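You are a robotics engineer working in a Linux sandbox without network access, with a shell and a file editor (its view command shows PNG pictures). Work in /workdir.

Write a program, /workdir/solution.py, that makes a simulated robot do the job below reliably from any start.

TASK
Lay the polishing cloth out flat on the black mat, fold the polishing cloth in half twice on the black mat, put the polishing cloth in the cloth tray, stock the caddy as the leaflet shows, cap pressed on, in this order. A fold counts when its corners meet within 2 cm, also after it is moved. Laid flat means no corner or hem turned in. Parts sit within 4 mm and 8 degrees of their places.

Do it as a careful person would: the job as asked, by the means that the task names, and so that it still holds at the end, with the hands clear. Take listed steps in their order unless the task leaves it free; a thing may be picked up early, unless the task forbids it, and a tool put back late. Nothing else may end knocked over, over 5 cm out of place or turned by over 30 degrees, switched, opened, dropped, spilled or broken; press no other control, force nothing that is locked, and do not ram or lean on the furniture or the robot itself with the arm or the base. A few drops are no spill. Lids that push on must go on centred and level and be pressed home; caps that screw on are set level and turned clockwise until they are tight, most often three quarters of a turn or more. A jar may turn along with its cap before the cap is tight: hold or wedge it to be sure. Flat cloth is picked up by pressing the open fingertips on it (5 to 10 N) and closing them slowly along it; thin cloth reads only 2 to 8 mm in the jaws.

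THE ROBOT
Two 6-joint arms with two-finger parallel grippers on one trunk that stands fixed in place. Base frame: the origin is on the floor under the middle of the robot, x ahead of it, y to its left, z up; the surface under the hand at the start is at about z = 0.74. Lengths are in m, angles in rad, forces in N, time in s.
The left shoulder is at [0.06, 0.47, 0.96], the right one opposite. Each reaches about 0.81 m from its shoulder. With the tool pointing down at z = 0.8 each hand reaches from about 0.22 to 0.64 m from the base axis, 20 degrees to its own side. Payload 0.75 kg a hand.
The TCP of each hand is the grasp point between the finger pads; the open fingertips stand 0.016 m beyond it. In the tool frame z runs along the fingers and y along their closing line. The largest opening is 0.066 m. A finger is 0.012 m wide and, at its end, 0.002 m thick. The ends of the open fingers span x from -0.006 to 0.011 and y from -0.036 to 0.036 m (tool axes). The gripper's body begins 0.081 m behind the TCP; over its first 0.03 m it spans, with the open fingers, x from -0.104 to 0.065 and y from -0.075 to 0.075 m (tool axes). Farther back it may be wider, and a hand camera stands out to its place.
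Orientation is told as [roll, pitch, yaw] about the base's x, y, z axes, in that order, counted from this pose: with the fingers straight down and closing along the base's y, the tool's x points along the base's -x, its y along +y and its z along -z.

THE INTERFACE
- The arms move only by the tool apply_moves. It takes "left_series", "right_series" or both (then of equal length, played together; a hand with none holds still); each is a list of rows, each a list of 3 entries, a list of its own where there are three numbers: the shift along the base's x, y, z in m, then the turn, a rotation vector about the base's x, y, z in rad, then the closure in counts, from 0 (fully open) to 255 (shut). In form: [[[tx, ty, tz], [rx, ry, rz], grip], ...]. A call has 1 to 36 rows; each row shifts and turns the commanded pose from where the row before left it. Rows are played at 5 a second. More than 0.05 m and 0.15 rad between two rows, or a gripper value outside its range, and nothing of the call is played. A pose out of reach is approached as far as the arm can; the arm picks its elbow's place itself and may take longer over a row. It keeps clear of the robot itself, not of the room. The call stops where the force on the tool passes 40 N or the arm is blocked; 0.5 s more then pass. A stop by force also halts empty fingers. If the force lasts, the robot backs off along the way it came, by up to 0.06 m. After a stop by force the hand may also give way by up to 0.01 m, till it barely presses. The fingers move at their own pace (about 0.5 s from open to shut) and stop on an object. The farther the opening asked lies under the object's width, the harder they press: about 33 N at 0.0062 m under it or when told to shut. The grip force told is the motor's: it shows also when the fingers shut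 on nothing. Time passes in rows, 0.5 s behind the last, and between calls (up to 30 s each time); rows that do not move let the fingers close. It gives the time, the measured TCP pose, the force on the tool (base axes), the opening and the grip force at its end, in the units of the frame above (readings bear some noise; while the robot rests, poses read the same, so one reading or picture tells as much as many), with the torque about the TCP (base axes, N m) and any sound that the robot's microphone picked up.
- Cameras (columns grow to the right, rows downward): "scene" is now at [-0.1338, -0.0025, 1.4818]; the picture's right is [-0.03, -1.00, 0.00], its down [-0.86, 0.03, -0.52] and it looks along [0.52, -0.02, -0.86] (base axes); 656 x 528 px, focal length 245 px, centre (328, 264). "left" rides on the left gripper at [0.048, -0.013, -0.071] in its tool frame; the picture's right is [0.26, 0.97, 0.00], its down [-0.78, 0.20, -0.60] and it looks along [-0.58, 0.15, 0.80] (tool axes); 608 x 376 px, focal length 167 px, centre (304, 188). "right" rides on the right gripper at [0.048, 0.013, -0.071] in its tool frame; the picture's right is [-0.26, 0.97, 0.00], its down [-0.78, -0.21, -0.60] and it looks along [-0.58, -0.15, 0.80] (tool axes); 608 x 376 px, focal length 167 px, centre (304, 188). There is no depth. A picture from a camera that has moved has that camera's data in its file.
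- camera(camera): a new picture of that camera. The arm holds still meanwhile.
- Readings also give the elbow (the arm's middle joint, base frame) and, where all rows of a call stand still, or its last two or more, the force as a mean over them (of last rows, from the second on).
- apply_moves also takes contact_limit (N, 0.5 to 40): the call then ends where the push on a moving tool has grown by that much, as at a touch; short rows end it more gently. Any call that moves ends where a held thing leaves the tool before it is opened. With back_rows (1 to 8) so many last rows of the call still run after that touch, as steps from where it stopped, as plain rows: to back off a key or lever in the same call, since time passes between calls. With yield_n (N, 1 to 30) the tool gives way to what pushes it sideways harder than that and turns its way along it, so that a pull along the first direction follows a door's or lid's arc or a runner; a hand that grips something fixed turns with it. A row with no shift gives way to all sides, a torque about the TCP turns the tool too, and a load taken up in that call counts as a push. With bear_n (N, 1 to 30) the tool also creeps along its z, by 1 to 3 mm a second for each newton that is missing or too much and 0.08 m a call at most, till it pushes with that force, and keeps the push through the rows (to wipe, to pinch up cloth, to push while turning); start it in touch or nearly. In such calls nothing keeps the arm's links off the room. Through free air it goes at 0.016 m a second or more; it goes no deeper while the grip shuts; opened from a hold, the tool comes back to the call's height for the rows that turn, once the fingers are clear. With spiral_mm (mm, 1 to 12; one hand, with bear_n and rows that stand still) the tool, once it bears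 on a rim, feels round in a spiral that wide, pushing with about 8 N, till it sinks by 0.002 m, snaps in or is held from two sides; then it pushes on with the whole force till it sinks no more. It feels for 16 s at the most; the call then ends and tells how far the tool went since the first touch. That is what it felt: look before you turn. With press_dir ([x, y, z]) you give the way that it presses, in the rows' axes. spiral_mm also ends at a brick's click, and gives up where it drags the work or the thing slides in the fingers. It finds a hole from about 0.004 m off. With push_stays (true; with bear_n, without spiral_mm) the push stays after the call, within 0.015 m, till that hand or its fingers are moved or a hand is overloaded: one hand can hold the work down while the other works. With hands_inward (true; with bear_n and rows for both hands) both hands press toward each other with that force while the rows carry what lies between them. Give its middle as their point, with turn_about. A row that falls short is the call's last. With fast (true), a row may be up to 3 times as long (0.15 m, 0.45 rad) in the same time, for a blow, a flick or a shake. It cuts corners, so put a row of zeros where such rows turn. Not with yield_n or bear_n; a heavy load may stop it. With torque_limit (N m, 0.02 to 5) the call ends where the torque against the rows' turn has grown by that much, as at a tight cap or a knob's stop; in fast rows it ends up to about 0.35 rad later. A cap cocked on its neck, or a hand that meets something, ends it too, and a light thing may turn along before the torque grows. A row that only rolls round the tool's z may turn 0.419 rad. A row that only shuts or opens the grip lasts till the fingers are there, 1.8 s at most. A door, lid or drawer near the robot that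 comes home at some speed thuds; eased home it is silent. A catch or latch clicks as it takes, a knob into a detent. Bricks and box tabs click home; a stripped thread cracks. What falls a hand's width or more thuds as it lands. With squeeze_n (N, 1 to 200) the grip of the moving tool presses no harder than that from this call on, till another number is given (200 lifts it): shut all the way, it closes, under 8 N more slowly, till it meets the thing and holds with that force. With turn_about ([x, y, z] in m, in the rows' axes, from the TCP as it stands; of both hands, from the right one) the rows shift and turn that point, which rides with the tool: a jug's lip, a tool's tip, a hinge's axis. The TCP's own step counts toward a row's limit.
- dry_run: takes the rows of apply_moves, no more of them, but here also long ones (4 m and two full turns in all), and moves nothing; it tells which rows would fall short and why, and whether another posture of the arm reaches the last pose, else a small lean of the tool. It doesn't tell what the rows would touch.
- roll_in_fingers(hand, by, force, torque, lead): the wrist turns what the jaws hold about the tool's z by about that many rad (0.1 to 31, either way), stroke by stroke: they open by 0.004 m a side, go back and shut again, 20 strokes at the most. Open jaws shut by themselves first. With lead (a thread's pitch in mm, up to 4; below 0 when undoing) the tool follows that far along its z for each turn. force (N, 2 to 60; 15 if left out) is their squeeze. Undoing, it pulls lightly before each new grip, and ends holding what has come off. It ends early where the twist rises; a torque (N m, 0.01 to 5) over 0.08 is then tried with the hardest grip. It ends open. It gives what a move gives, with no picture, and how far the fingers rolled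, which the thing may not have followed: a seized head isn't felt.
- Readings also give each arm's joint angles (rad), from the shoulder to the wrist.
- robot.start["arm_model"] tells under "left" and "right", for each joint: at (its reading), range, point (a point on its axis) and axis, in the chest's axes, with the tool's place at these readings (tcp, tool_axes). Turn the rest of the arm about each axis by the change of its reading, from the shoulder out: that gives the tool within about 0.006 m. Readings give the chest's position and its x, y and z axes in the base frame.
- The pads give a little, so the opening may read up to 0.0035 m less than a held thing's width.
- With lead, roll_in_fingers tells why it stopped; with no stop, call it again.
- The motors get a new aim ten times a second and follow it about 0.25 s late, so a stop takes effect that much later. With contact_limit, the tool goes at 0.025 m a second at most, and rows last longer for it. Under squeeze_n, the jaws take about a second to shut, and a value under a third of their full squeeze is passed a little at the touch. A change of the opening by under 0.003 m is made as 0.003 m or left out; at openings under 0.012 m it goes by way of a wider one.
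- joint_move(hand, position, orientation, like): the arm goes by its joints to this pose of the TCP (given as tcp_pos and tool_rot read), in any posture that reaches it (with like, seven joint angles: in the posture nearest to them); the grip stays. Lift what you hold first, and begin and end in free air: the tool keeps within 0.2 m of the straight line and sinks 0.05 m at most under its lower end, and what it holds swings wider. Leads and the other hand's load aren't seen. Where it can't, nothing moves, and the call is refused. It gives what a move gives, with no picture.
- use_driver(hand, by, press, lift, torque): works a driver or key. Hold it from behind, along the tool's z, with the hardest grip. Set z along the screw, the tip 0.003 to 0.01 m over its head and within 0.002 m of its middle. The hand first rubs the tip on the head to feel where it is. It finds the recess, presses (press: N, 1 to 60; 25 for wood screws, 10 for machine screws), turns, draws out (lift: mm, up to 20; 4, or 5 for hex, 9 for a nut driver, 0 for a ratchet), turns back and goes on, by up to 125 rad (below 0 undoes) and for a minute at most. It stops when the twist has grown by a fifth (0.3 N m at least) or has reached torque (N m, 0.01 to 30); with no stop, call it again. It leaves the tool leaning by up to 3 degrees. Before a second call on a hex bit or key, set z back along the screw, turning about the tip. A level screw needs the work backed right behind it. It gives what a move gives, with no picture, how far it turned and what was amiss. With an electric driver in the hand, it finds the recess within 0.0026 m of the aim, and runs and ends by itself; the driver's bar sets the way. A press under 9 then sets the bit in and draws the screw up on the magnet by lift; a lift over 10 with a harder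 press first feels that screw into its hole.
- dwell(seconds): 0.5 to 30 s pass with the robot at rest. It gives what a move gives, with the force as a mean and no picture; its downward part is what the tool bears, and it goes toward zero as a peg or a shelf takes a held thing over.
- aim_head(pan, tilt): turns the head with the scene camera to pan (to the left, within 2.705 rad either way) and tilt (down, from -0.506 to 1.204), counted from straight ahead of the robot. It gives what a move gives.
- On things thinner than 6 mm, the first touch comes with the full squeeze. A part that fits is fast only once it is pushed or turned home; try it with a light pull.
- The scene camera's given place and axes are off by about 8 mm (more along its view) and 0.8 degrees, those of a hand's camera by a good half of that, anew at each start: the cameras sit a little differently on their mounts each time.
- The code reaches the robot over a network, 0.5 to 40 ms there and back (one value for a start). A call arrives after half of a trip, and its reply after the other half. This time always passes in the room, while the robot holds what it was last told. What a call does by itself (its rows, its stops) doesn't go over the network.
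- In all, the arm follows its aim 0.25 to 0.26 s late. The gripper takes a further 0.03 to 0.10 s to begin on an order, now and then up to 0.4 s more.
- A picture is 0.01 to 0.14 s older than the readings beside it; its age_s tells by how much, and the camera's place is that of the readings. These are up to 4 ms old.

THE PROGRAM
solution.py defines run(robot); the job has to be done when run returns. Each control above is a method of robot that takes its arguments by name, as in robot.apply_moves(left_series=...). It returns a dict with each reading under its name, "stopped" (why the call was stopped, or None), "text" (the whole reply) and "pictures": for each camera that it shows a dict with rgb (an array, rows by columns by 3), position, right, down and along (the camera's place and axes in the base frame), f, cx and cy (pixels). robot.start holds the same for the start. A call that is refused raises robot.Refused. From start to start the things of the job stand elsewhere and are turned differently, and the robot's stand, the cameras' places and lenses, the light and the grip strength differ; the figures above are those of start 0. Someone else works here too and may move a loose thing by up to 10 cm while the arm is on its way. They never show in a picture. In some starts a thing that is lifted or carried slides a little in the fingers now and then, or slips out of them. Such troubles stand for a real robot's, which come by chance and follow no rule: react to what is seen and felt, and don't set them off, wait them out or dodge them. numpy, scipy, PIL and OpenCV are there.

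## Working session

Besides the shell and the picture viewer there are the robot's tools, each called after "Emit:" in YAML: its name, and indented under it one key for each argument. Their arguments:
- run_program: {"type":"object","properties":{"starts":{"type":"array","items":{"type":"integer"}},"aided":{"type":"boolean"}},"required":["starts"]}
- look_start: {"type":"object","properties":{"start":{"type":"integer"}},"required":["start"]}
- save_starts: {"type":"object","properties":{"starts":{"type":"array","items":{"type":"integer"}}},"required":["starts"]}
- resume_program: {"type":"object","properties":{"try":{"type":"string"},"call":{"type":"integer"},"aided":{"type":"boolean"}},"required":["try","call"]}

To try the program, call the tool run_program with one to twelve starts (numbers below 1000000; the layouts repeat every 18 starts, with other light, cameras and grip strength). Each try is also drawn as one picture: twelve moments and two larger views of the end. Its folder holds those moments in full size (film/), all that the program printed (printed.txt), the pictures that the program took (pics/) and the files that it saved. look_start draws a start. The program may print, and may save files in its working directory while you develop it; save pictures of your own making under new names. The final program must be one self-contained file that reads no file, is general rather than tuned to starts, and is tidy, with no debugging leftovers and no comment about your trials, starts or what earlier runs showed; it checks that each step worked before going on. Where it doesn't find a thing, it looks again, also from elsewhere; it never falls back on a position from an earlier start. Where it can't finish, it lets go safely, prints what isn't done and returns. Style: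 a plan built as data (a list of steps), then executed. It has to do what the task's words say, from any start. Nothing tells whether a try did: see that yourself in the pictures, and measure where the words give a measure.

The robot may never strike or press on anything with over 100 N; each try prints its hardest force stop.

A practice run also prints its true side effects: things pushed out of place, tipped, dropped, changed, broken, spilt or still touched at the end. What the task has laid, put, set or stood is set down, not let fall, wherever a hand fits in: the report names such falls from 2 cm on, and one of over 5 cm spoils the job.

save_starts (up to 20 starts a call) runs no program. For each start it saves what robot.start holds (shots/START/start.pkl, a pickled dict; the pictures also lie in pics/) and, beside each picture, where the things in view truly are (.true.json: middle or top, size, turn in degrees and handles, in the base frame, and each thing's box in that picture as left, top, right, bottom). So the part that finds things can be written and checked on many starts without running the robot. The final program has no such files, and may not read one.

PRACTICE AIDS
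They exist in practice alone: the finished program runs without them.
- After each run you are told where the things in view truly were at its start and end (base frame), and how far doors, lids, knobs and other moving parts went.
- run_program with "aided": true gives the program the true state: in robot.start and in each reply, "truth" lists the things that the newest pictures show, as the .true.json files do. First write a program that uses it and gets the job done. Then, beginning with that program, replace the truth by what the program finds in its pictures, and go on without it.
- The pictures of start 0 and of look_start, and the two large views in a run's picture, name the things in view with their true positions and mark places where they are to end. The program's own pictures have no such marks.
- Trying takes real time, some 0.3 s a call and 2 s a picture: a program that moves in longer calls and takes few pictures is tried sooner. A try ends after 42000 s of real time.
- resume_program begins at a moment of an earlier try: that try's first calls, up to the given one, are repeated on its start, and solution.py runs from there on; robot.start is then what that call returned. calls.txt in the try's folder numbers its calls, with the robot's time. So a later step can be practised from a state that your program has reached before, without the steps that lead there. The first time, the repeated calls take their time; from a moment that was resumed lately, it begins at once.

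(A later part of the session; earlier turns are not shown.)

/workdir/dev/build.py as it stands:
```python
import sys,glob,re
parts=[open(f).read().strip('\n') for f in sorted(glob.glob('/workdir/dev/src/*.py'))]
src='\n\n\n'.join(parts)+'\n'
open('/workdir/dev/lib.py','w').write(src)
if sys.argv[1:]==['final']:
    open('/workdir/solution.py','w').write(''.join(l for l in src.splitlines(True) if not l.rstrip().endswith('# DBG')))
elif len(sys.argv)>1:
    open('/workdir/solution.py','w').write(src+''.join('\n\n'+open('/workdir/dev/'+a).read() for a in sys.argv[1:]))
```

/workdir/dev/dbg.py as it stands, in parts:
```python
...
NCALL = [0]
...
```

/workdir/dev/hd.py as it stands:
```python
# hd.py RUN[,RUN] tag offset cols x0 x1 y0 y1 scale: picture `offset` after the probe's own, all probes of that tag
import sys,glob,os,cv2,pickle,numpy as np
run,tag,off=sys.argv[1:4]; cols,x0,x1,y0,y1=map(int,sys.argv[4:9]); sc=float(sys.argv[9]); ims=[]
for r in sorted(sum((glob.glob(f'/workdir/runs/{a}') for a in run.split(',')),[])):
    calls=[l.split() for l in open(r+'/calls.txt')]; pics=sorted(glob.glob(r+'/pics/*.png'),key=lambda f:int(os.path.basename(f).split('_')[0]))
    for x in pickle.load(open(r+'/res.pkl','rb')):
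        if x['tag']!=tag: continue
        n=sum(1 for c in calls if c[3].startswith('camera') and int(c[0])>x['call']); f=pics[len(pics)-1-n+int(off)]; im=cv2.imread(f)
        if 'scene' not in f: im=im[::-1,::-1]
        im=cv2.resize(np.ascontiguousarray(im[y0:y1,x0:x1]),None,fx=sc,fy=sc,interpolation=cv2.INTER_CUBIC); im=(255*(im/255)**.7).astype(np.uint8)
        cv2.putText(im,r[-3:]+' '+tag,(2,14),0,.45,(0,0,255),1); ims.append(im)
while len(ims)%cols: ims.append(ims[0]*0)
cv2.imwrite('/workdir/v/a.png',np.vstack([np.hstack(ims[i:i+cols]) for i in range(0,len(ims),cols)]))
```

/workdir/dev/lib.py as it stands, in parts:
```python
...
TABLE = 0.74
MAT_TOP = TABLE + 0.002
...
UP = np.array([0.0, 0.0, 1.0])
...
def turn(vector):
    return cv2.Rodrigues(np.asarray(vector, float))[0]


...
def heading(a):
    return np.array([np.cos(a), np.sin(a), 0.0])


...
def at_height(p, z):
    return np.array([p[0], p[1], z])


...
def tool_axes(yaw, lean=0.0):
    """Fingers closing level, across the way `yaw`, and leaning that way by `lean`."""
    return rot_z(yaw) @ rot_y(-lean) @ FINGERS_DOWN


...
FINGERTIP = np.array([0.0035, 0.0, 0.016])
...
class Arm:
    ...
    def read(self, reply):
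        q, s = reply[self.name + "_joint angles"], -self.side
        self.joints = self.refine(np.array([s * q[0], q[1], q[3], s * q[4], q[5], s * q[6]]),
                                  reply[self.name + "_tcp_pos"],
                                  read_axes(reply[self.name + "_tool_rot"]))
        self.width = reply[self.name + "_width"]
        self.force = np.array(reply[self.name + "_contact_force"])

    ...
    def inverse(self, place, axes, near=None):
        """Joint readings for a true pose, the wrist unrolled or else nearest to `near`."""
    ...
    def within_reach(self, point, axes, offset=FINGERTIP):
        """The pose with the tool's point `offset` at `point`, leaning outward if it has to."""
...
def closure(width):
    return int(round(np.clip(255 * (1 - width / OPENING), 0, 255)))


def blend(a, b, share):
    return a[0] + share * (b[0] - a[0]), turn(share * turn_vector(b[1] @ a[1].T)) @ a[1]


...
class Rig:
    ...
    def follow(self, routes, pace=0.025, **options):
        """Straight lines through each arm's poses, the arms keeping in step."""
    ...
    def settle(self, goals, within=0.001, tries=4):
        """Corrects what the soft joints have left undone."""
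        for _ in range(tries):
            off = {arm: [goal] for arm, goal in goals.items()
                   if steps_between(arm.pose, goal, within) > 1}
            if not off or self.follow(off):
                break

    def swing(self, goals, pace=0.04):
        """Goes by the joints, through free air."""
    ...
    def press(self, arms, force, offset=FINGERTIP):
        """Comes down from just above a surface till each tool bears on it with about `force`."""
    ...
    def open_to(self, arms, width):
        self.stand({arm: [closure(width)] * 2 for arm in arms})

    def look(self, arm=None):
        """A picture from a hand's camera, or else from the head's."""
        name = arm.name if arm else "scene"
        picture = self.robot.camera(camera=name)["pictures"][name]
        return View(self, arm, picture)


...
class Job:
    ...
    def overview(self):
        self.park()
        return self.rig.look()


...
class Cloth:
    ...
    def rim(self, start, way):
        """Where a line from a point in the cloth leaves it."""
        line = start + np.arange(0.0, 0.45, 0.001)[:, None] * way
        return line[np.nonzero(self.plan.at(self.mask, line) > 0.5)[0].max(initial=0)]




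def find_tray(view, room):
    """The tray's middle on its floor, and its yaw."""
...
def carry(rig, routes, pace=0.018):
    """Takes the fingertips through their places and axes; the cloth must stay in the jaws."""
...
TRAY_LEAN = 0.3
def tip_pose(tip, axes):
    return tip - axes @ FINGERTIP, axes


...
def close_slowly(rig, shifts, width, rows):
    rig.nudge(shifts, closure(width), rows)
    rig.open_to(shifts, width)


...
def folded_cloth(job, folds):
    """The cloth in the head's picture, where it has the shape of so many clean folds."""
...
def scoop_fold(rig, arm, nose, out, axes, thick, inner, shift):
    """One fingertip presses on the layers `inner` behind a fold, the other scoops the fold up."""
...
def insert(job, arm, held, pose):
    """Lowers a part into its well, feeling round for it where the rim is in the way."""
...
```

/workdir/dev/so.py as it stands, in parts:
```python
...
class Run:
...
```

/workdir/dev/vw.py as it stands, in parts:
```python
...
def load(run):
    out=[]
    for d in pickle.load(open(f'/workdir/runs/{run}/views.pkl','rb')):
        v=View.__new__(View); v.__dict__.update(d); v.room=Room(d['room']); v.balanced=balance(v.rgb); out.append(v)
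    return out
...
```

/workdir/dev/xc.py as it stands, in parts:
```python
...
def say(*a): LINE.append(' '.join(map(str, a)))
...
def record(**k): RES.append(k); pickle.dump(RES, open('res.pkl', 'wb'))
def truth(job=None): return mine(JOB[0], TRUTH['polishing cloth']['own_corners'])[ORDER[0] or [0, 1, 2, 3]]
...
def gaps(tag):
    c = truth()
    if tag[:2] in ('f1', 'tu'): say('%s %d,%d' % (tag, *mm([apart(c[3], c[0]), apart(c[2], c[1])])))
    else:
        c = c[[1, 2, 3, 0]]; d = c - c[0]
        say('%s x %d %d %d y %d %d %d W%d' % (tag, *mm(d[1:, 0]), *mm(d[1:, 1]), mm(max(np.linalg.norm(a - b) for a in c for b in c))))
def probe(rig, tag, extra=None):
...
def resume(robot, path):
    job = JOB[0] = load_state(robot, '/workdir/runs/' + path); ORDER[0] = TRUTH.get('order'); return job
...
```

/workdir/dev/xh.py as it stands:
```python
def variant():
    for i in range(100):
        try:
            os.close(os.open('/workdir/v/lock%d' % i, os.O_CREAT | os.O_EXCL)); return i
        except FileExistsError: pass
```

View /workdir/v/a.png

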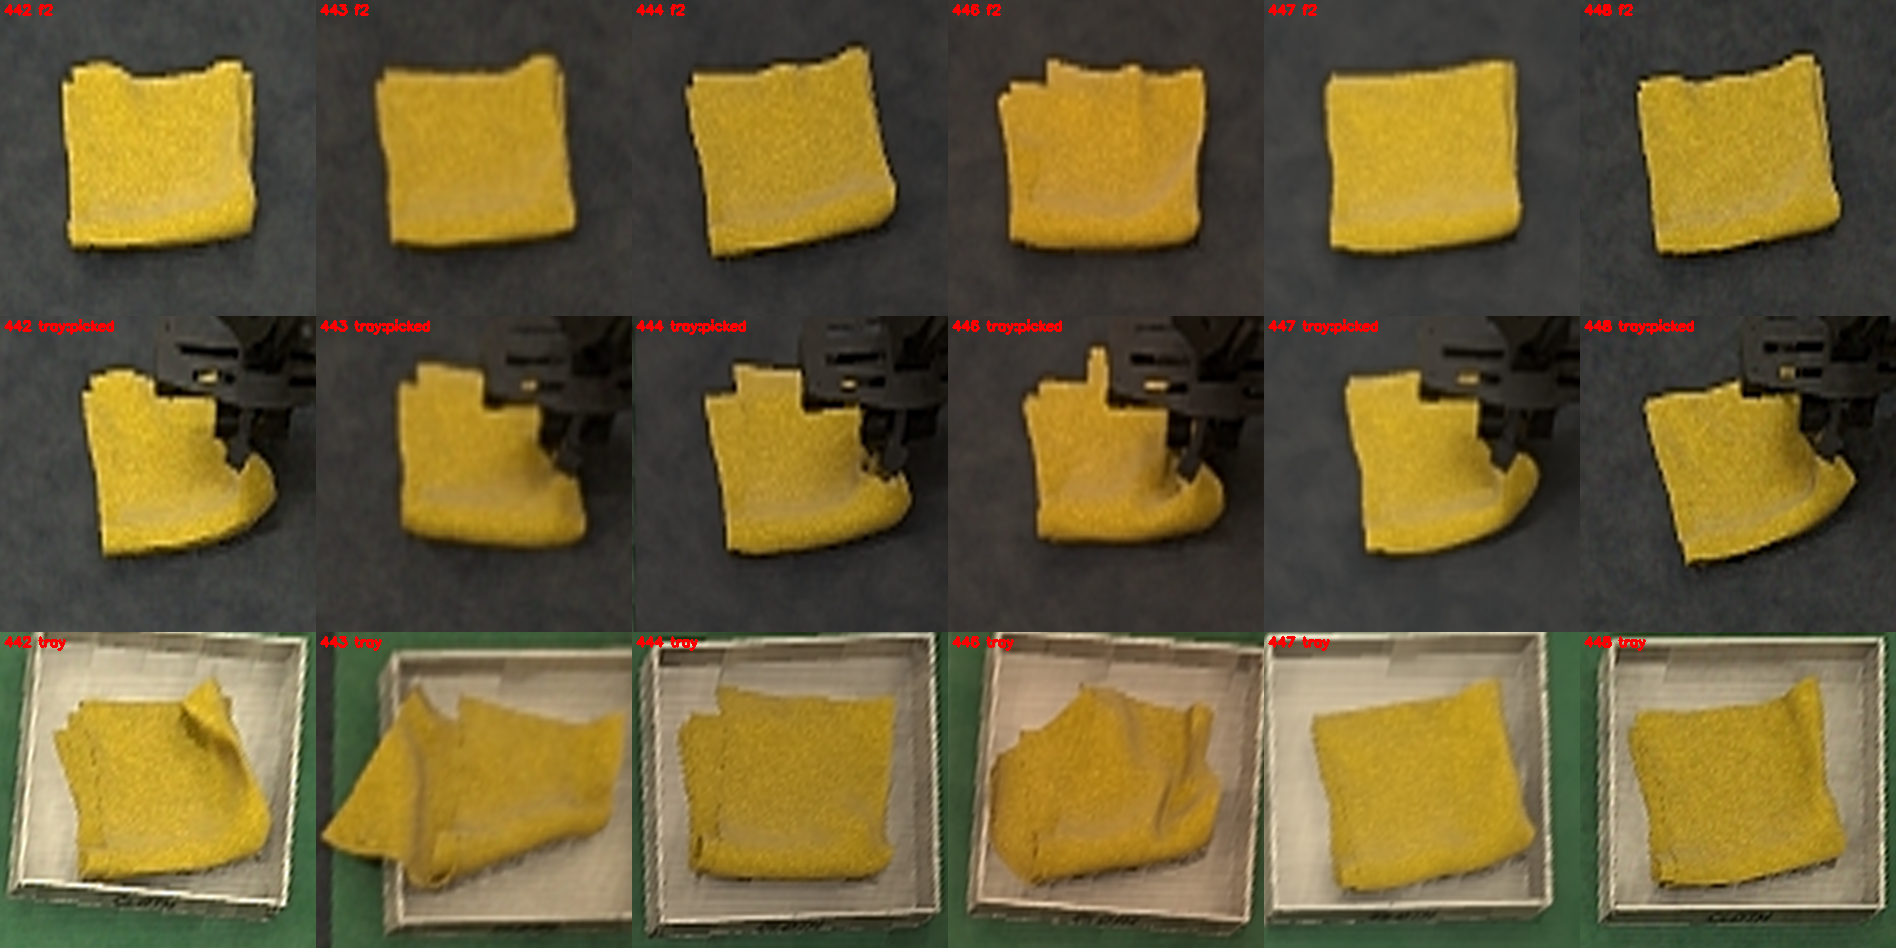

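```bash
cd /workdir
cat > dev/x49.py <<'E'
SLOPE = 0.75; OPEN = 0.044; DEPTH = 0.028; USE_LEFT = False; STAGED = True
def under(job):
    rig, arm = job.rig, job.rig.right
    cloth = folded_cloth(job, 2)
    tray, yaw = find_tray(rig.look(), job.room)
    inward = cloth.leftward
    nose = at_height(cloth.rim(cloth.centre, -inward), MAT_TOP)
    axes = turn((np.pi / 2 - SLOPE) * cloth.ahead) @ tool_axes(cloth.yaw)
    lower = FINGERTIP - [0.0, OPEN / 2 + 0.002, 0.0]
    pose = lambda depth, height: (nose + depth * inward + height * UP - axes @ lower, axes)
    arm.grip = closure(OPEN)
    rig.swing({arm: pose(-0.02, 0.06)})
    rig.follow({arm: [pose(-0.016, 0.006)]}, 0.018)
    rig.settle({arm: pose(-0.016, 0.006)}, 0.001, 3)
    rig.press([arm], 3.0, lower)
    h = (arm.place - pose(0, 0)[0])[2]; say('h%.1f' % (h * 1e3))
    probe(rig, 'st')
    for d in ((0.0, 0.014, DEPTH) if STAGED else (DEPTH,)):
        rig.follow({arm: [pose(d, h)]}, 0.006, bear_n=2, press_dir=[0, 0, -1])
        probe(rig, 'st')
    arm.push = np.zeros(6)
    for width in (0.028, 0.014, 0.0):
        close_slowly(rig, {arm: 0 * UP}, width, 3)
    probe(rig, 'st'); probe(rig, 'picked')
    way = heading(yaw - np.pi / 2); last = tool_axes(yaw, TRAY_LEAN)
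    tips = [at_height(arm.tip + 0.04 * way, TABLE + 0.045)]
    tips += [tray + gone * way + height * UP for gone, height in ((-0.04, 0.041), (0.025, 0.02), (0.055, 0.014))]
    mid = lambda s: blend((tips[0], axes), (tips[0], last), s)[1]
    carry(rig, {arm: [(tip, mid(s)) for tip, s in zip(tips, (0.3, 0.7, 0.8, 0.8))]}, 0.015)
    probe(rig, 'st')
    rig.open_to([arm], 0.024)
    probe(rig, 'st')
    rig.follow({arm: [(arm.place - 0.05 * arm.pose[1][:, 2], arm.pose[1])]}, 0.01)
    job.overview(); gaps('tray'); record(stage='tray', tag='end', c=truth(), call=NCALL[0])
def main(robot):
    try:
        job = resume(robot, open('/workdir/v/state').read().strip()); STAGE[0] = 'tray'; PICS.append('st')
        job.overview(); gaps('f2'); record(stage='f2', tag='end', c=truth(), call=NCALL[0])
        under(job)
    finally: print(' | '.join(LINE))
E
python3 - <<'E'
import sys; sys.path.insert(0,'/workdir/dev')
from so import *
r=Run('/workdir/runs/110_start443'); a=r.rig.right
for s in (.6,.75,.9):
  for x,y in ((.48,-.13),(.53,-.08),(.55,-.08)):
    ax=turn((np.pi/2-s)*np.array([1,0,0.]))@tool_axes(0)
    print(s,x,y,a.inverse(*tip_pose(np.array([x,y,.76]),ax)), ax[:,2], ax[:,1])
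E
echo 110_start443/state245.pkl > v/state; python3 dev/build.py dbg.py xh.py xc.py x49.py
```

```text
0.6 0.48 -0.13 [ 0.378  0.852  1.607  1.372  0.935 -0.731] [ 0.     0.825 -0.565] [0.    0.565 0.825]
0.6 0.53 -0.08 [ 0.433  1.014  1.235  1.24   0.944 -0.458] [ 0.     0.825 -0.565] [0.    0.565 0.825]
0.6 0.55 -0.08 [ 0.417  1.071  1.108  1.183  0.977 -0.379] [ 0.     0.825 -0.565] [0.    0.565 0.825]
0.75 0.48 -0.13 [ 0.419  0.806  1.587  1.176  0.839 -0.526] [ 0.     0.732 -0.682] [0.    0.682 0.732]
0.75 0.53 -0.08 [ 0.467  0.982  1.199  1.016  0.895 -0.244] [ 0.     0.732 -0.682] [0.    0.682 0.732]
0.75 0.55 -0.08 [ 0.451  1.043  1.068  0.963  0.943 -0.176] [ 0.     0.732 -0.682] [0.    0.682 0.732]
0.9 0.48 -0.13 [ 0.465  0.777  1.546  0.929  0.786 -0.272] [ 0.     0.622 -0.783] [0.    0.783 0.622]
0.9 0.53 -0.08 [ 0.507  0.972  1.134  0.769  0.897 -0.007] [ 0.     0.622 -0.783] [0.    0.783 0.622]
0.9 0.55 -0.08 [0.489 1.038 0.996 0.728 0.959 0.045] [ 0.     0.622 -0.783] [0.    0.783 0.622]
```

Emit:
resume_program:
  try: "110_start443"
  call: 245
  aided: true

```text
start 443: the program ran to its end; ended at 396 s after 49 calls; force stops 0; side effects: none; picture: runs/111_start443/film.png
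truly, at the start (base frame, m): polishing cloth middle [0.35, 0.292, 0.74], its own corners [[0.216, 0.469, 0.741], [0.188, 0.169, 0.713], [0.475, 0.123, 0.742], [0.516, 0.422, 0.741]], 100% lying open; black mat top [0.455, -0.1, 0.742], turned -90.0 degrees; cloth tray top [0.373, -0.461, 0.744], turned -88.0 degrees; cleaning caddy middle [0.615, 0.242, 0.756], turned -178.0 degrees; dropper bottle middle [0.527, -0.577, 0.78], turned 100.0 degrees; dust blower middle [0.695, -0.478, 0.797], turned -38.0 degrees; swab tube middle [0.597, -0.456, 0.78], turned -54.0 degrees; dropper cap middle [0.632, -0.402, 0.75], turned -170.0 degrees; cloth tray middle [0.373, -0.461, 0.752], turned -88.0 degrees
truly, at the end (base frame, m): polishing cloth middle [0.377, -0.417, 0.753], its own corners [[0.445, -0.388, 0.764], [0.362, -0.289, 0.743], [0.366, -0.295, 0.745], [0.437, -0.381, 0.763]], 32% lying open; black mat top [0.455, -0.1, 0.742], turned -90.0 degrees; cloth tray top [0.373, -0.461, 0.744], turned -88.0 degrees; cleaning caddy middle [0.615, 0.242, 0.756], turned -178.0 degrees; dropper bottle middle [0.527, -0.577, 0.78], turned 100.0 degrees; dust blower middle [0.695, -0.478, 0.797], turned -38.0 degrees; swab tube middle [0.597, -0.456, 0.78], turned -54.0 degrees; dropper cap middle [0.632, -0.402, 0.75], turned -170.0 degrees; cloth tray middle [0.373, -0.461, 0.752], turned -88.0 degrees
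f2 x 1 1 7 y -1 2 0 W8 | h1.7 | w2.1 | tray x 4 76 84 y -6 -92 -99 W131
```

```bash
cd /workdir; python3 dev/hd.py '111_*' st 2 4 130 480 0 300 1.35; python3 - <<'E'
import pickle,numpy as np
R=pickle.load(open('/workdir/runs/111_start443/res.pkl','rb'))
for x in R: print(x['tag'],((x['c']-R[0]['c'])[[1,2,3,0]]*1e3).round().astype(int).tolist(), x.get('R'))
E
```

```text
end [[0, 0, 0], [0, 0, 0], [0, 0, 0], [0, 0, 0]] None
shape [[0, 0, 0], [0, 0, 0], [0, 0, 0], [0, 0, 0]] [ 0.19862008 -0.43799361  1.03104145]
st [[0, 0, 0], [0, 0, 0], [0, 0, 0], [0, 0, 0]] [ 0.52737455 -0.1124679   0.76118132]
st [[0, 0, 0], [0, 0, 0], [0, 0, 0], [0, 0, 0]] [ 0.53070494 -0.10972852  0.76151801]
st [[-1, 11, 0], [0, 12, 0], [0, 11, 0], [-1, 12, 0]] [ 0.51781874 -0.07638713  0.76138248]
st [[-3, 21, 0], [-2, 21, 0], [-2, 21, 0], [-3, 22, 0]] [ 0.52055767 -0.06823648  0.76155256]
st [[-4, 30, 0], [-3, 31, 0], [-3, 30, 0], [-4, 31, 0]] [ 0.5179829  -0.06314404  0.75882646]
picked [[-4, 30, 0], [-3, 31, 0], [-3, 30, 0], [-4, 31, 0]] [ 0.5179829  -0.06314404  0.75882646]
st [[-205, -330, 0], [-202, -335, 0], [-131, -424, 17], [-126, -432, 17]] [ 0.38137693 -0.51187339  0.75856759]
st [[-205, -330, 0], [-202, -335, 0], [-131, -424, 17], [-128, -429, 17]] [ 0.38169214 -0.51239828  0.75828882]
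end [[-205, -330, 0], [-202, -335, 0], [-131, -424, 17], [-128, -429, 17]] None
```

View /workdir/v/a.png

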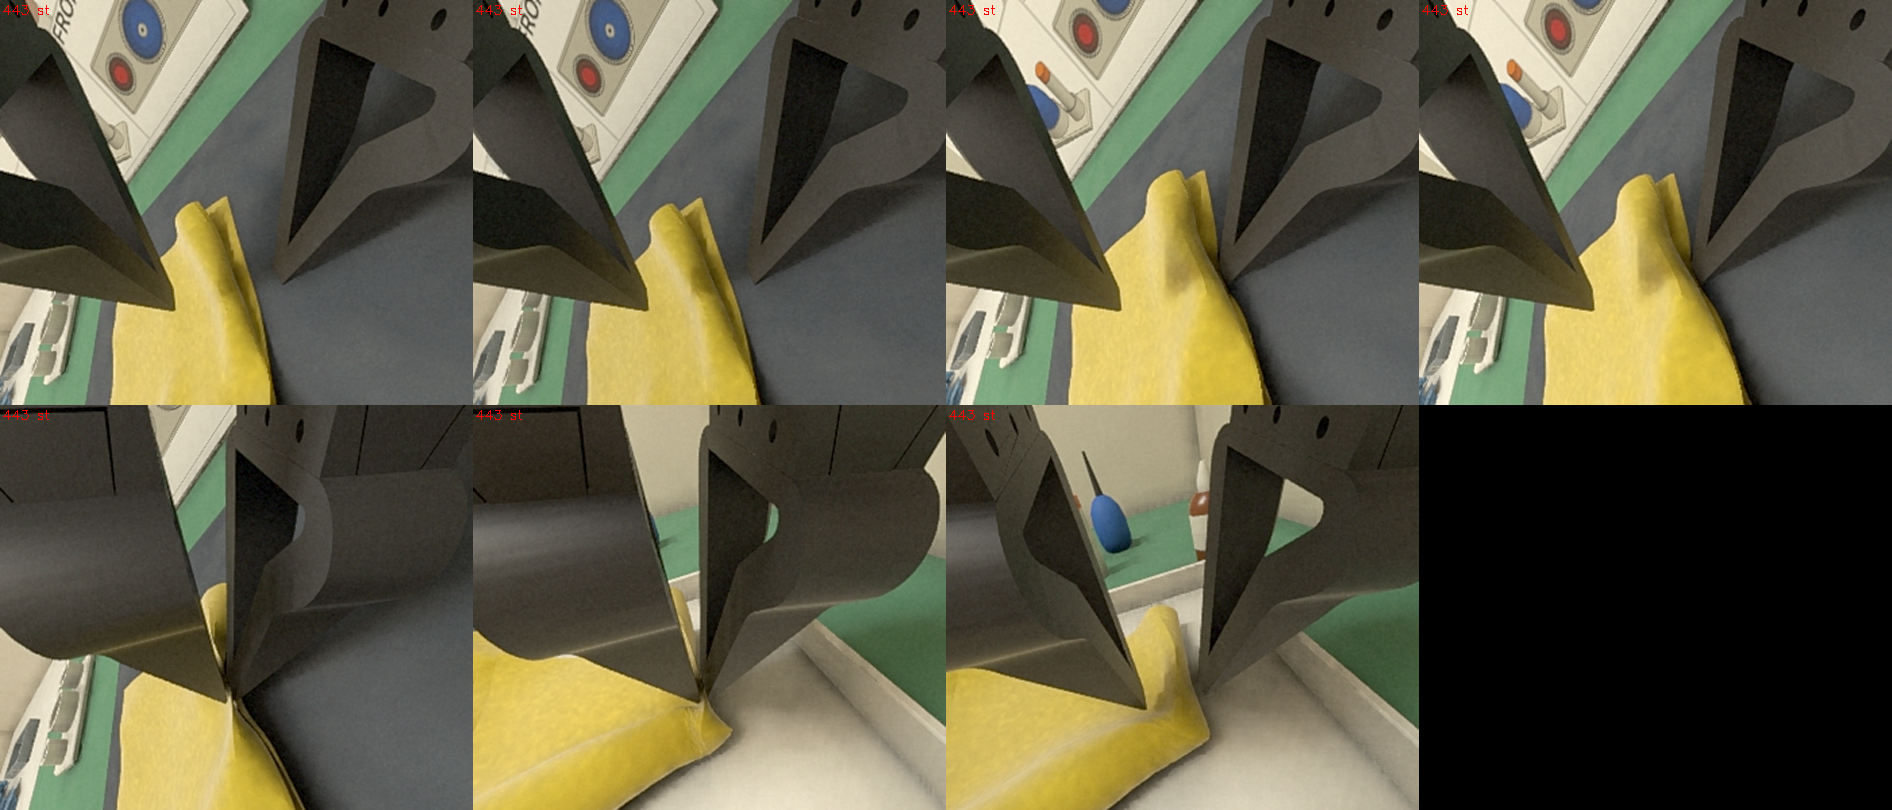

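```bash
cd /workdir; cat > dev/r12.py <<'E'
import sys,glob,pickle,numpy as np
mm=lambda v:' '.join('%3d'%round(x*1e3) for x in v)
A=[]
for r in sorted(sum((glob.glob(f'/workdir/runs/{a}') for a in sys.argv[1:]),[])):
    try: R={(x['stage'],x['tag']):x for x in pickle.load(open(r+'/res.pkl','rb'))}
    except FileNotFoundError: continue
    if ('tray','end') not in R or ('tray','picked') not in R or ('f2','end') not in R: continue
    o=[1,2,3,0]; a,b,c=(R[k]['c'][o] for k in (('f2','end'),('tray','picked'),('tray','end')))
    rel=lambda c:(c-c[0])[1:]; W=lambda c:max(np.linalg.norm(p-q) for p in c for q in c)
    d1,d2=rel(b)-rel(a),rel(c)-rel(b)
    print(r.split('/')[-1].replace('start',''),'w%.1f W%3d>%3d'%(R['tray','picked']['w'][1]*1e3,W(a)*1e3,W(c)*1e3),'pick x',mm(d1[:,0]),'y',mm(d1[:,1]),'| drag x',mm(d2[:,0]),'y',mm(d2[:,1]),'| z',mm(rel(c)[:,2]),'| tip',mm((R['tray','picked']['R']-b[0])[:2]))
    A.append(np.r_[d1[:,0],d1[:,1],d2[:,0],d2[:,1]])
A=np.array(A); print('median',mm(np.median(A,0))); print('mad*1.5',mm(1.5*np.median(abs(A-np.median(A,0)),0)))
E
python3 dev/r12.py '10[78]_*' '110_*'
```

```text
107_415 w3.1 W 22> 15 pick x   0   0  -1 y   1   0   7 | drag x  -1   0  -2 y  -3   1   5 | z   2   3   9 | tip -53 -126
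107_417 w2.7 W 27> 22 pick x   0   0   0 y   0  -2   7 | drag x   1   5   2 y  -2  -2   8 | z   2   2  10 | tip -39 -132
107_418 w3.2 W 21> 19 pick x   0   0   0 y   1   3   6 | drag x  -1   3   9 y  -4 -17 -10 | z   3   5  12 | tip -63 -116
107_421 w3.6 W 11> 18 pick x   1   2  -5 y  -1  -2   7 | drag x   3   5   7 y -10 -10  -6 | z   3   4   5 | tip -40 -126
107_422 w3.7 W 11> 12 pick x   0   0  -4 y   0  -1   3 | drag x   0   2   2 y  -2  -8  -6 | z   2   4   5 | tip -40 -135
107_423 w2.9 W 19> 14 pick x   0   0  -2 y   1   2   5 | drag x   0   2   6 y  -2  -7  -8 | z   3   5   7 | tip -46 -126
107_424 w3.7 W 15> 24 pick x   0  -2  -8 y   2  -1   5 | drag x   2   4   4 y  -5  -2   0 | z   3   3   1 | tip -38 -130
107_425 w4.8 W 14> 27 pick x   0  -1  -8 y   0   2  15 | drag x   1   1   2 y  -4   1  10 | z   3   3  11 | tip -41 -120
107_426 w3.1 W 18> 20 pick x  -1  -1  -5 y   0  -7   3 | drag x  -1  -2   0 y  -1   0   4 | z   3   3   5 | tip -18 -138
107_427 w3.2 W 16> 31 pick x   1   1  13 y   1   0 -12 | drag x  -2  -1   6 y  -2  -4 -15 | z   3   5   4 | tip -63 -123
108_417 w3.3 W 12> 15 pick x   0   4   1 y   0   0   0 | drag x   2   6   4 y  -7 -10  -8 | z   2   3   5 | tip -71 -104
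108_424 w3.5 W 38> 36 pick x  -9  -9  -6 y  -6  -4  -9 | drag x  16  22  15 y   7  -3   5 | z   0   0   9 | tip -38 -123
108_428 w2.9 W  9> 18 pick x   1   1  -2 y   0   0   3 | drag x   1   7   7 y  -6 -14 -15 | z   2   4   4 | tip -44 -134
108_429 w7.8 W 17> 33 pick x  -1   1   0 y   0   0   0 | drag x  10  12   8 y -23 -26 -21 | z   1   2   6 | tip -46 -119
108_430 w3.0 W 22> 34 pick x   1   3  10 y   1  -1  -9 | drag x   1   1  -4 y  -5  -8  -4 | z   2   3   3 | tip -43 -123
108_433 w3.6 W 10>  8 pick x   0  -1  -4 y  -1   0   3 | drag x   1   3  -1 y  -1  -1   3 | z   2   3   5 | tip -44 -124
108_435 w3.6 W 20> 15 pick x   0   0  -6 y   1   3   9 | drag x   1   3  -4 y  -2  -5   6 | z   1   3   5 | tip -31 -124
108_438 w3.0 W 36> 39 pick x   0   1   0 y   0   0   1 | drag x   1   2   2 y  -1  -5  -4 | z   3   1   0 | tip -33 -127
108_439 w3.1 W 11> 10 pick x  -1  -1  -3 y   0   0   2 | drag x   1   4   5 y  -1  -8  -7 | z   1   3   5 | tip -21 -133
108_440 w3.0 W 15> 19 pick x   0   0  -3 y   2   1   7 | drag x   2   8   8 y  -5 -14 -15 | z   2   3   4 | tip -45 -123
108_441 w7.6 W  9>  7 pick x   1   1  -1 y   1   1   3 | drag x   0   0  -2 y  -1  -4  -2 | z   2   3   5 | tip -60 -116
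110_442 w3.1 W 13> 30 pick x   0   1   2 y  -1  -3   0 | drag x   7   9  12 y -15 -16 -20 | z   2   3   5 | tip -45 -120
110_443 w2.1 W 10>164 pick x   0   1  11 y   0  -1 -10 | drag x   4  86 101 y  -2 -92 -101 | z   2  15   2 | tip -56 -123
110_444 w2.3 W 16> 46 pick x   0   2  20 y   0  -1 -20 | drag x   1   3  -1 y  -3  -7  -7 | z   2   4   0 | tip -40 -137
110_446 w2.3 W 52>135 pick x   1   5  14 y   1  -2 -14 | drag x  14  38  49 y  -5 -24 -35 | z  -5 -32 -38 | tip -47 -132
110_447 w2.8 W  7>  7 pick x   0   0  -1 y   0  -1   1 | drag x   2   2   1 y  -2  -2   0 | z   2   4   5 | tip -54 -120
110_448 w2.8 W 10> 14 pick x   1   1  -2 y   0  -1   1 | drag x   5   5   5 y -12 -10  -6 | z   2   4   6 | tip -31 -139
110_449 w3.0 W 13> 19 pick x   1   2   3 y   0   0   1 | drag x   4   4   3 y  -6 -12 -11 | z   3   3   3 | tip -56 -105
110_450 w3.2 W 13> 18 pick x  -1   2  -2 y  -1  -1   0 | drag x   1   3  -1 y  -5  -8  -6 | z   3   6  15 | tip -74 -107
110_451 w3.0 W 13> 13 pick x   0   3   0 y   0  -3   2 | drag x   3   4   1 y  -9  -8  -7 | z   2   4   5 | tip -30 -139
110_452 w2.6 W 36> 57 pick x   3   2   3 y   1  -1   0 | drag x  -2   2   9 y  -3  -8 -18 | z   6   5   0 | tip  -9 -146
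110_455 w2.8 W 13> 12 pick x  -1  -2  -5 y   1   0   3 | drag x   3   6   7 y  -5 -10 -12 | z   2   4   5 | tip -25 -136
median   0   1  -1   0   0   2   1   4   4  -4  -8  -7
mad*1.5   0   2   5   1   1   3   2   2   5   2   6  10
```

```bash
cd /workdir
cat >> dev/xc.py <<'E'
def auto_resume(robot, pattern):
    """the saved state whose tray and cloth are where they are now"""
    import glob
    now = {t['name']: t for t in robot.camera(camera='scene')['truth'] if 'top' not in t}
    def miss(f):
        tr = pickle.load(open(f, 'rb'))[3]
        return np.abs(np.array(tr['polishing cloth']['own_corners']) - now['polishing cloth']['own_corners']).sum()
    f = min(glob.glob('/workdir/runs/' + pattern + '/state*.pkl'), key=miss)
    return resume(robot, f[len('/workdir/runs/'):])
E
cat > dev/x50.py <<'E'
LOW = ((None, 0.045), (-0.04, 0.045), (0.025, 0.024), (0.06, 0.02))
D = dict(path=LOW, pitch=(0, 0, 0, 0), fwd=0.0, pace=0.015, inner=0.034, first=0.04, stations=True)
VARS = [dict(), dict(pitch=(0.5, 0.6, 0.4, 0.2)), dict(path=((None, 0.09), (-0.02, 0.1), (0.03, 0.06), (0.06, 0.02)), first=0.02),
        dict(path=((None, 0.17), (-0.06, 0.17), (-0.02, 0.11), (0.03, 0.06), (0.06, 0.02)), first=-0.04, pitch=(0,) * 5), dict(fwd=0.025), dict(pace=0.035, stations=False)]
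def short():
    c = truth()[[1, 2, 3, 0]]; d = (c - c[0])[1:]; return 'x %d %d %d y %d %d %d' % (*mm(d[:, 0]), *mm(d[:, 1]))
def to_tray(job, path, pitch, fwd, pace, inner, first, stations):
    rig, arm = job.rig, job.rig.right
    cloth = folded_cloth(job, 2)
    tray, yaw = find_tray(rig.look(), job.room)
    scoop_fold(rig, arm, cloth.rim(cloth.centre + fwd * cloth.ahead, -cloth.leftward), -cloth.leftward, tool_axes(cloth.yaw, TRAY_LEAN), 0.0046, inner, inner / 2)
    probe(rig, 'picked'); say(short())
    axes, way = tool_axes(yaw, TRAY_LEAN), heading(yaw - np.pi / 2)
    route = [(at_height(arm.tip + first * way if gone is None else tray + gone * way + fwd * heading(yaw), TABLE + h), turn(-p * heading(yaw)) @ axes) for (gone, h), p in zip(path, pitch)]
    if stations:
        for r in route:
            carry(rig, {arm: [r]}, pace); rig.look(); say(short())
    else: rig.follow({arm: [arm.within_reach(*r) for r in route]}, pace)
    rig.open_to([arm], 0.024)
    job.overview(); gaps('tray'); record(stage='tray', tag='end', c=truth(), call=NCALL[0])
def main(robot):
    try:
        V = variant() % len(VARS); say('V%d' % V)
        job = auto_resume(robot, '110_*'); STAGE[0] = 'tray'
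        job.overview(); gaps('f2'); record(stage='f2', tag='end', c=truth(), call=NCALL[0])
        to_tray(job, **{**D, **VARS[V]})
    finally: print(' | '.join(LINE))
E
python3 dev/build.py dbg.py xh.py xc.py x50.py; rm -f v/lock*
```

```text
(no output)
```

Emit:
resume_program:
  try: "110_start442"
  call: 222
  aided: true

```text
start 442: the program ran to its end; ended at 344 s after 28 calls; force stops 0; side effects: none; picture: runs/112_start442/film.png
truly, at the start (base frame, m): polishing cloth middle [0.418, 0.292, 0.743], its own corners [[0.298, 0.476, 0.741], [0.238, 0.181, 0.741], [0.534, 0.117, 0.744], [0.588, 0.389, 0.744]], 100% lying open; black mat top [0.455, -0.05, 0.742], turned -90.0 degrees; cloth tray top [0.408, -0.408, 0.744], turned -95.0 degrees; cleaning caddy middle [0.598, 0.298, 0.756], turned 126.0 degrees; dropper bottle middle [0.617, -0.411, 0.78], turned 164.0 degrees; dust blower middle [0.481, -0.591, 0.797], turned -20.0 degrees; swab tube middle [0.666, -0.576, 0.78], turned 98.0 degrees; dropper cap middle [0.685, -0.323, 0.75], turned 83.0 degrees; cloth tray middle [0.408, -0.408, 0.752], turned -95.0 degrees
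truly, at the end (base frame, m): polishing cloth middle [0.433, -0.35, 0.76], its own corners [[0.504, -0.369, 0.745], [0.474, -0.235, 0.743], [0.484, -0.241, 0.743], [0.496, -0.313, 0.747]], 26% lying open; black mat top [0.455, -0.05, 0.742], turned -90.0 degrees; cloth tray top [0.408, -0.408, 0.744], turned -95.0 degrees; cleaning caddy middle [0.598, 0.298, 0.756], turned 126.0 degrees; dropper bottle middle [0.617, -0.411, 0.78], turned 164.0 degrees; dust blower middle [0.481, -0.591, 0.797], turned -20.0 degrees; swab tube middle [0.666, -0.576, 0.78], turned 98.0 degrees; dropper cap middle [0.685, -0.323, 0.75], turned 83.0 degrees; cloth tray middle [0.408, -0.408, 0.752], turned -95.0 degrees
V0 | f2 x 3 3 11 y 4 10 4 W13 | w2.0 | x 3 3 14 y 4 10 -3 | x 3 7 32 y 4 -1 -49 | x 4 21 23 y 2 -78 -132 | x 11 15 22 y -8 -76 -129 | x 11 22 30 y -5 -76 -133 | tray x 10 22 29 y -6 -78 -134 W137
```

Emit:
resume_program:
  try: "110_start442"
  call: 222
  aided: true

```text
start 442: the program ran to its end; ended at 343 s after 28 calls; force stops 0; side effects: none; picture: runs/113_start442/film.png
truly, at the start (base frame, m): polishing cloth middle [0.418, 0.292, 0.743], its own corners [[0.298, 0.476, 0.741], [0.238, 0.181, 0.741], [0.534, 0.117, 0.744], [0.588, 0.389, 0.744]], 100% lying open; black mat top [0.455, -0.05, 0.742], turned -90.0 degrees; cloth tray top [0.408, -0.408, 0.744], turned -95.0 degrees; cleaning caddy middle [0.598, 0.298, 0.756], turned 126.0 degrees; dropper bottle middle [0.617, -0.411, 0.78], turned 164.0 degrees; dust blower middle [0.481, -0.591, 0.797], turned -20.0 degrees; swab tube middle [0.666, -0.576, 0.78], turned 98.0 degrees; dropper cap middle [0.685, -0.323, 0.75], turned 83.0 degrees; cloth tray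 middle [0.408, -0.408, 0.752], turned -95.0 degrees
truly, at the end (base frame, m): polishing cloth middle [0.425, -0.35, 0.759], its own corners [[0.488, -0.364, 0.745], [0.502, -0.25, 0.745], [0.506, -0.248, 0.743], [0.48, -0.316, 0.745]], 30% lying open; black mat top [0.455, -0.05, 0.742], turned -90.0 degrees; cloth tray top [0.408, -0.408, 0.744], turned -95.0 degrees; cleaning caddy middle [0.598, 0.298, 0.756], turned 126.0 degrees; dropper bottle middle [0.617, -0.411, 0.78], turned 164.0 degrees; dust blower middle [0.481, -0.591, 0.797], turned -20.0 degrees; swab tube middle [0.666, -0.576, 0.78], turned 98.0 degrees; dropper cap middle [0.685, -0.323, 0.75], turned 83.0 degrees; cloth tray middle [0.408, -0.408, 0.752], turned -95.0 degrees
V1 | f2 x 3 3 11 y 4 10 4 W13 | w2.4 | x 3 4 30 y 4 10 -30 | x 2 20 38 y 3 -26 -66 | x 3 27 27 y 2 -108 -154 | x 7 -12 -12 y 0 -82 -121 | x 4 -21 -13 y 3 -65 -113 | tray x 4 -22 -15 y 2 -66 -114 W117
```

Emit:
resume_program:
  try: "110_start442"
  call: 222
  aided: true

```text
start 442: the program ran to its end; ended at 352 s after 29 calls; force stops 0; side effects: none; picture: runs/114_start442/film.png
truly, at the start (base frame, m): polishing cloth middle [0.418, 0.292, 0.743], its own corners [[0.298, 0.476, 0.741], [0.238, 0.181, 0.741], [0.534, 0.117, 0.744], [0.588, 0.389, 0.744]], 100% lying open; black mat top [0.455, -0.05, 0.742], turned -90.0 degrees; cloth tray top [0.408, -0.408, 0.744], turned -95.0 degrees; cleaning caddy middle [0.598, 0.298, 0.756], turned 126.0 degrees; dropper bottle middle [0.617, -0.411, 0.78], turned 164.0 degrees; dust blower middle [0.481, -0.591, 0.797], turned -20.0 degrees; swab tube middle [0.666, -0.576, 0.78], turned 98.0 degrees; dropper cap middle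 [0.685, -0.323, 0.75], turned 83.0 degrees; cloth tray middle [0.408, -0.408, 0.752], turned -95.0 degrees
truly, at the end (base frame, m): polishing cloth middle [0.397, -0.38, 0.754], its own corners [[0.486, -0.375, 0.749], [0.399, -0.265, 0.767], [0.402, -0.263, 0.772], [0.453, -0.322, 0.752]], 29% lying open; black mat top [0.455, -0.05, 0.742], turned -90.0 degrees; cloth tray top [0.408, -0.408, 0.744], turned -95.0 degrees; cleaning caddy middle [0.598, 0.298, 0.756], turned 126.0 degrees; dropper bottle middle [0.617, -0.411, 0.78], turned 164.0 degrees; dust blower middle [0.481, -0.591, 0.797], turned -20.0 degrees; swab tube middle [0.666, -0.576, 0.78], turned 98.0 degrees; dropper cap middle [0.685, -0.323, 0.75], turned 83.0 degrees; cloth tray middle [0.408, -0.408, 0.752], turned -95.0 degrees
V2 | f2 x 3 3 11 y 4 10 4 W13 | w2.4 | x 3 4 27 y 3 9 -19 | x 2 15 42 y 4 -33 -88 | x 2 45 68 y 5 -62 -126 | x 1 52 83 y 8 -53 -107 | x 2 54 86 y 3 -57 -112 | tray x 3 54 86 y 2 -57 -110 W142
```

Emit:
resume_program:
  try: "110_start442"
  call: 222
  aided: true

```text
start 442: the program ran to its end; ended at 352 s after 33 calls; force stops 0; side effects: none; picture: runs/115_start442/film.png
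truly, at the start (base frame, m): polishing cloth middle [0.418, 0.292, 0.743], its own corners [[0.298, 0.476, 0.741], [0.238, 0.181, 0.741], [0.534, 0.117, 0.744], [0.588, 0.389, 0.744]], 100% lying open; black mat top [0.455, -0.05, 0.742], turned -90.0 degrees; cloth tray top [0.408, -0.408, 0.744], turned -95.0 degrees; cleaning caddy middle [0.598, 0.298, 0.756], turned 126.0 degrees; dropper bottle middle [0.617, -0.411, 0.78], turned 164.0 degrees; dust blower middle [0.481, -0.591, 0.797], turned -20.0 degrees; swab tube middle [0.666, -0.576, 0.78], turned 98.0 degrees; dropper cap middle [0.685, -0.323, 0.75], turned 83.0 degrees; cloth tray middle [0.408, -0.408, 0.752], turned -95.0 degrees
truly, at the end (base frame, m): polishing cloth middle [0.403, -0.349, 0.756], its own corners [[0.482, -0.335, 0.755], [0.371, -0.229, 0.743], [0.371, -0.224, 0.745], [0.481, -0.304, 0.773]], 33% lying open; black mat top [0.455, -0.05, 0.742], turned -90.0 degrees; cloth tray top [0.408, -0.408, 0.744], turned -95.0 degrees; cleaning caddy middle [0.598, 0.298, 0.756], turned 126.0 degrees; dropper bottle middle [0.617, -0.411, 0.78], turned 164.0 degrees; dust blower middle [0.481, -0.591, 0.797], turned -20.0 degrees; swab tube middle [0.666, -0.576, 0.78], turned 98.0 degrees; dropper cap middle [0.685, -0.323, 0.75], turned 83.0 degrees; cloth tray middle [0.408, -0.408, 0.752], turned -95.0 degrees
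V3 | f2 x 3 3 11 y 4 10 4 W13 | w1.7 | x 3 3 11 y 4 11 4 | x 3 22 27 y 4 -78 -74 | x 0 100 91 y 6 -72 -92 | x 0 98 93 y 6 -78 -111 | x 0 100 99 y 6 -73 -108 | x 0 109 109 y 5 -75 -107 | tray x 0 110 110 y 5 -76 -107 W157
```

Emit:
resume_program:
  try: "110_start442"
  call: 222
  aided: true

```text
start 442: the program ran to its end; ended at 350 s after 32 calls; force stops 0; side effects: none; picture: runs/116_start442/film.png
truly, at the start (base frame, m): polishing cloth middle [0.418, 0.292, 0.743], its own corners [[0.298, 0.476, 0.741], [0.238, 0.181, 0.741], [0.534, 0.117, 0.744], [0.588, 0.389, 0.744]], 100% lying open; black mat top [0.455, -0.05, 0.742], turned -90.0 degrees; cloth tray top [0.408, -0.408, 0.744], turned -95.0 degrees; cleaning caddy middle [0.598, 0.298, 0.756], turned 126.0 degrees; dropper bottle middle [0.617, -0.411, 0.78], turned 164.0 degrees; dust blower middle [0.481, -0.591, 0.797], turned -20.0 degrees; swab tube middle [0.666, -0.576, 0.78], turned 98.0 degrees; dropper cap middle [0.685, -0.323, 0.75], turned 83.0 degrees; cloth tray middle [0.408, -0.408, 0.752], turned -95.0 degrees
truly, at the end (base frame, m): polishing cloth middle [0.435, -0.361, 0.762], its own corners [[0.512, -0.383, 0.747], [0.477, -0.224, 0.752], [0.494, -0.277, 0.743], [0.51, -0.376, 0.745]], 26% lying open; black mat top [0.455, -0.05, 0.742], turned -90.0 degrees; cloth tray top [0.408, -0.408, 0.744], turned -95.0 degrees; cleaning caddy middle [0.598, 0.298, 0.756], turned 126.0 degrees; dropper bottle middle [0.617, -0.411, 0.78], turned 164.0 degrees; dust blower middle [0.481, -0.591, 0.797], turned -20.0 degrees; swab tube middle [0.666, -0.576, 0.78], turned 98.0 degrees; dropper cap middle [0.685, -0.323, 0.75], turned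 83.0 degrees; cloth tray middle [0.408, -0.408, 0.752], turned -95.0 degrees
V4 | f2 x 3 3 11 y 4 10 4 W13 | w3.7 | x 3 6 13 y 4 10 3 | x 4 13 18 y 2 -14 -21 | x 0 -14 -13 y -68 -84 -89 | x 8 6 7 y -65 -142 -150 | x 21 35 36 y -54 -154 -161 | tray x 17 32 34 y -53 -152 -159 W163
```

Emit:
resume_program:
  try: "110_start442"
  call: 222
  aided: true

```text
start 442: the program ran to its end; ended at 338 s after 21 calls; force stops 0; side effects: none; picture: runs/117_start442/film.png
truly, at the start (base frame, m): polishing cloth middle [0.418, 0.292, 0.743], its own corners [[0.298, 0.476, 0.741], [0.238, 0.181, 0.741], [0.534, 0.117, 0.744], [0.588, 0.389, 0.744]], 100% lying open; black mat top [0.455, -0.05, 0.742], turned -90.0 degrees; cloth tray top [0.408, -0.408, 0.744], turned -95.0 degrees; cleaning caddy middle [0.598, 0.298, 0.756], turned 126.0 degrees; dropper bottle middle [0.617, -0.411, 0.78], turned 164.0 degrees; dust blower middle [0.481, -0.591, 0.797], turned -20.0 degrees; swab tube middle [0.666, -0.576, 0.78], turned 98.0 degrees; dropper cap middle [0.685, -0.323, 0.75], turned 83.0 degrees; cloth tray middle [0.408, -0.408, 0.752], turned -95.0 degrees
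truly, at the end (base frame, m): polishing cloth middle [0.396, -0.379, 0.753], its own corners [[0.472, -0.341, 0.75], [0.41, -0.263, 0.763], [0.416, -0.263, 0.771], [0.455, -0.325, 0.753]], 30% lying open; black mat top [0.455, -0.05, 0.742], turned -90.0 degrees; cloth tray top [0.408, -0.408, 0.744], turned -95.0 degrees; cleaning caddy middle [0.598, 0.298, 0.756], turned 126.0 degrees; dropper bottle middle [0.617, -0.411, 0.78], turned 164.0 degrees; dust blower middle [0.481, -0.591, 0.797], turned -20.0 degrees; swab tube middle [0.666, -0.576, 0.78], turned 98.0 degrees; dropper cap middle [0.685, -0.323, 0.75], turned 83.0 degrees; cloth tray middle [0.408, -0.408, 0.752], turned -95.0 degrees
V5 | f2 x 3 3 11 y 4 10 4 W13 | w3.7 | x 2 5 20 y 4 2 -12 | tray x 6 45 62 y 0 -62 -78 W100
```

```bash
cd /workdir; python3 dev/tv.py '11[2-7]_start442' f2,tray:picked 6 0.13; python3 - <<'E'
import pickle,glob,numpy as np
for r in ['/workdir/runs/110_start442']+sorted(glob.glob('/workdir/runs/11[2-7]_*')):
    R={(x['stage'],x['tag']):x for x in pickle.load(open(r+'/res.pkl','rb'))}
    a,b=R['f2','end'],R['tray','picked']; o=[1,2,3,0]
    print(r[-12:],'w%.1f'%(b['w'][1]*1e3),'L1',a['c'][1].round(3),'moved',((b['c']-a['c'])[o]*1e3).round().astype(int).tolist(), 'tip rel L1',((b['R']-a['c'][1])*1e3).round())
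E
cat runs/112_start442/calls.txt | tail -30 | cut -c1-150
```

```text
110_start442 w3.1 L1 [0.571 0.04  0.743] moved [[-11, 2, 0], [-11, 1, 0], [-10, -1, 0], [-9, 2, -2]] tip rel L1 [ -56. -118.   11.]
112_start442 w2.0 L1 [0.569 0.042 0.743] moved [[0, 14, 0], [0, 14, 0], [0, 14, 0], [3, 7, 0]] tip rel L1 [ -45. -109.   10.]
113_start442 w2.4 L1 [0.569 0.042 0.743] moved [[2, 11, 0], [2, 11, 0], [3, 11, 0], [21, -23, 1]] tip rel L1 [ -46. -111.    8.]
114_start442 w2.4 L1 [0.569 0.042 0.743] moved [[4, 8, 0], [4, 7, 0], [5, 7, 0], [20, -15, -5]] tip rel L1 [ -44. -107.   13.]
115_start442 w1.7 L1 [0.569 0.042 0.743] moved [[0, 14, 0], [0, 14, 0], [0, 15, 0], [0, 14, 0]] tip rel L1 [ -43. -107.   13.]
116_start442 w3.7 L1 [0.569 0.042 0.743] moved [[6, -10, 0], [6, -10, 0], [9, -10, 0], [8, -11, 0]] tip rel L1 [ -18. -108.   18.]
117_start442 w3.7 L1 [0.569 0.042 0.743] moved [[-12, 11, 0], [-13, 11, 0], [-10, 3, 0], [-3, -5, 0]] tip rel L1 [ -49. -108.    9.]
221 313.4 s camera
222 313.6 s camera
223 313.7 s camera
224 314.7 s dwell
225 314.7 s camera
226 314.8 s camera
227 315.1 s camera
228 319.0 s apply_moves
229 320.4 s apply_moves
230 321.2 s apply_moves
231 321.9 s apply_moves
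232 322.6 s apply_moves
233 323.4 s apply_moves
234 325.5 s apply_moves
235 327.4 s apply_moves
236 328.3 s apply_moves
237 330.5 s apply_moves
238 330.5 s camera
239 331.8 s apply_moves
240 331.8 s camera
241 336.0 s apply_moves
242 336.0 s camera
243 337.8 s apply_moves
244 337.8 s camera
245 338.9 s apply_moves
246 338.9 s camera
247 340.1 s apply_moves
248 341.6 s apply_moves
249 343.6 s apply_moves
250 343.6 s camera
numpy/_core/fromnumeric.py:3860: RuntimeWarning: Mean of empty slice.
  return _methods._mean(a, axis=axis, dtype=dtype,
numpy/_core/_methods.py:144: RuntimeWarning: invalid value encountered in scalar divide
  ret = ret.dtype.type(ret / rcount)
```

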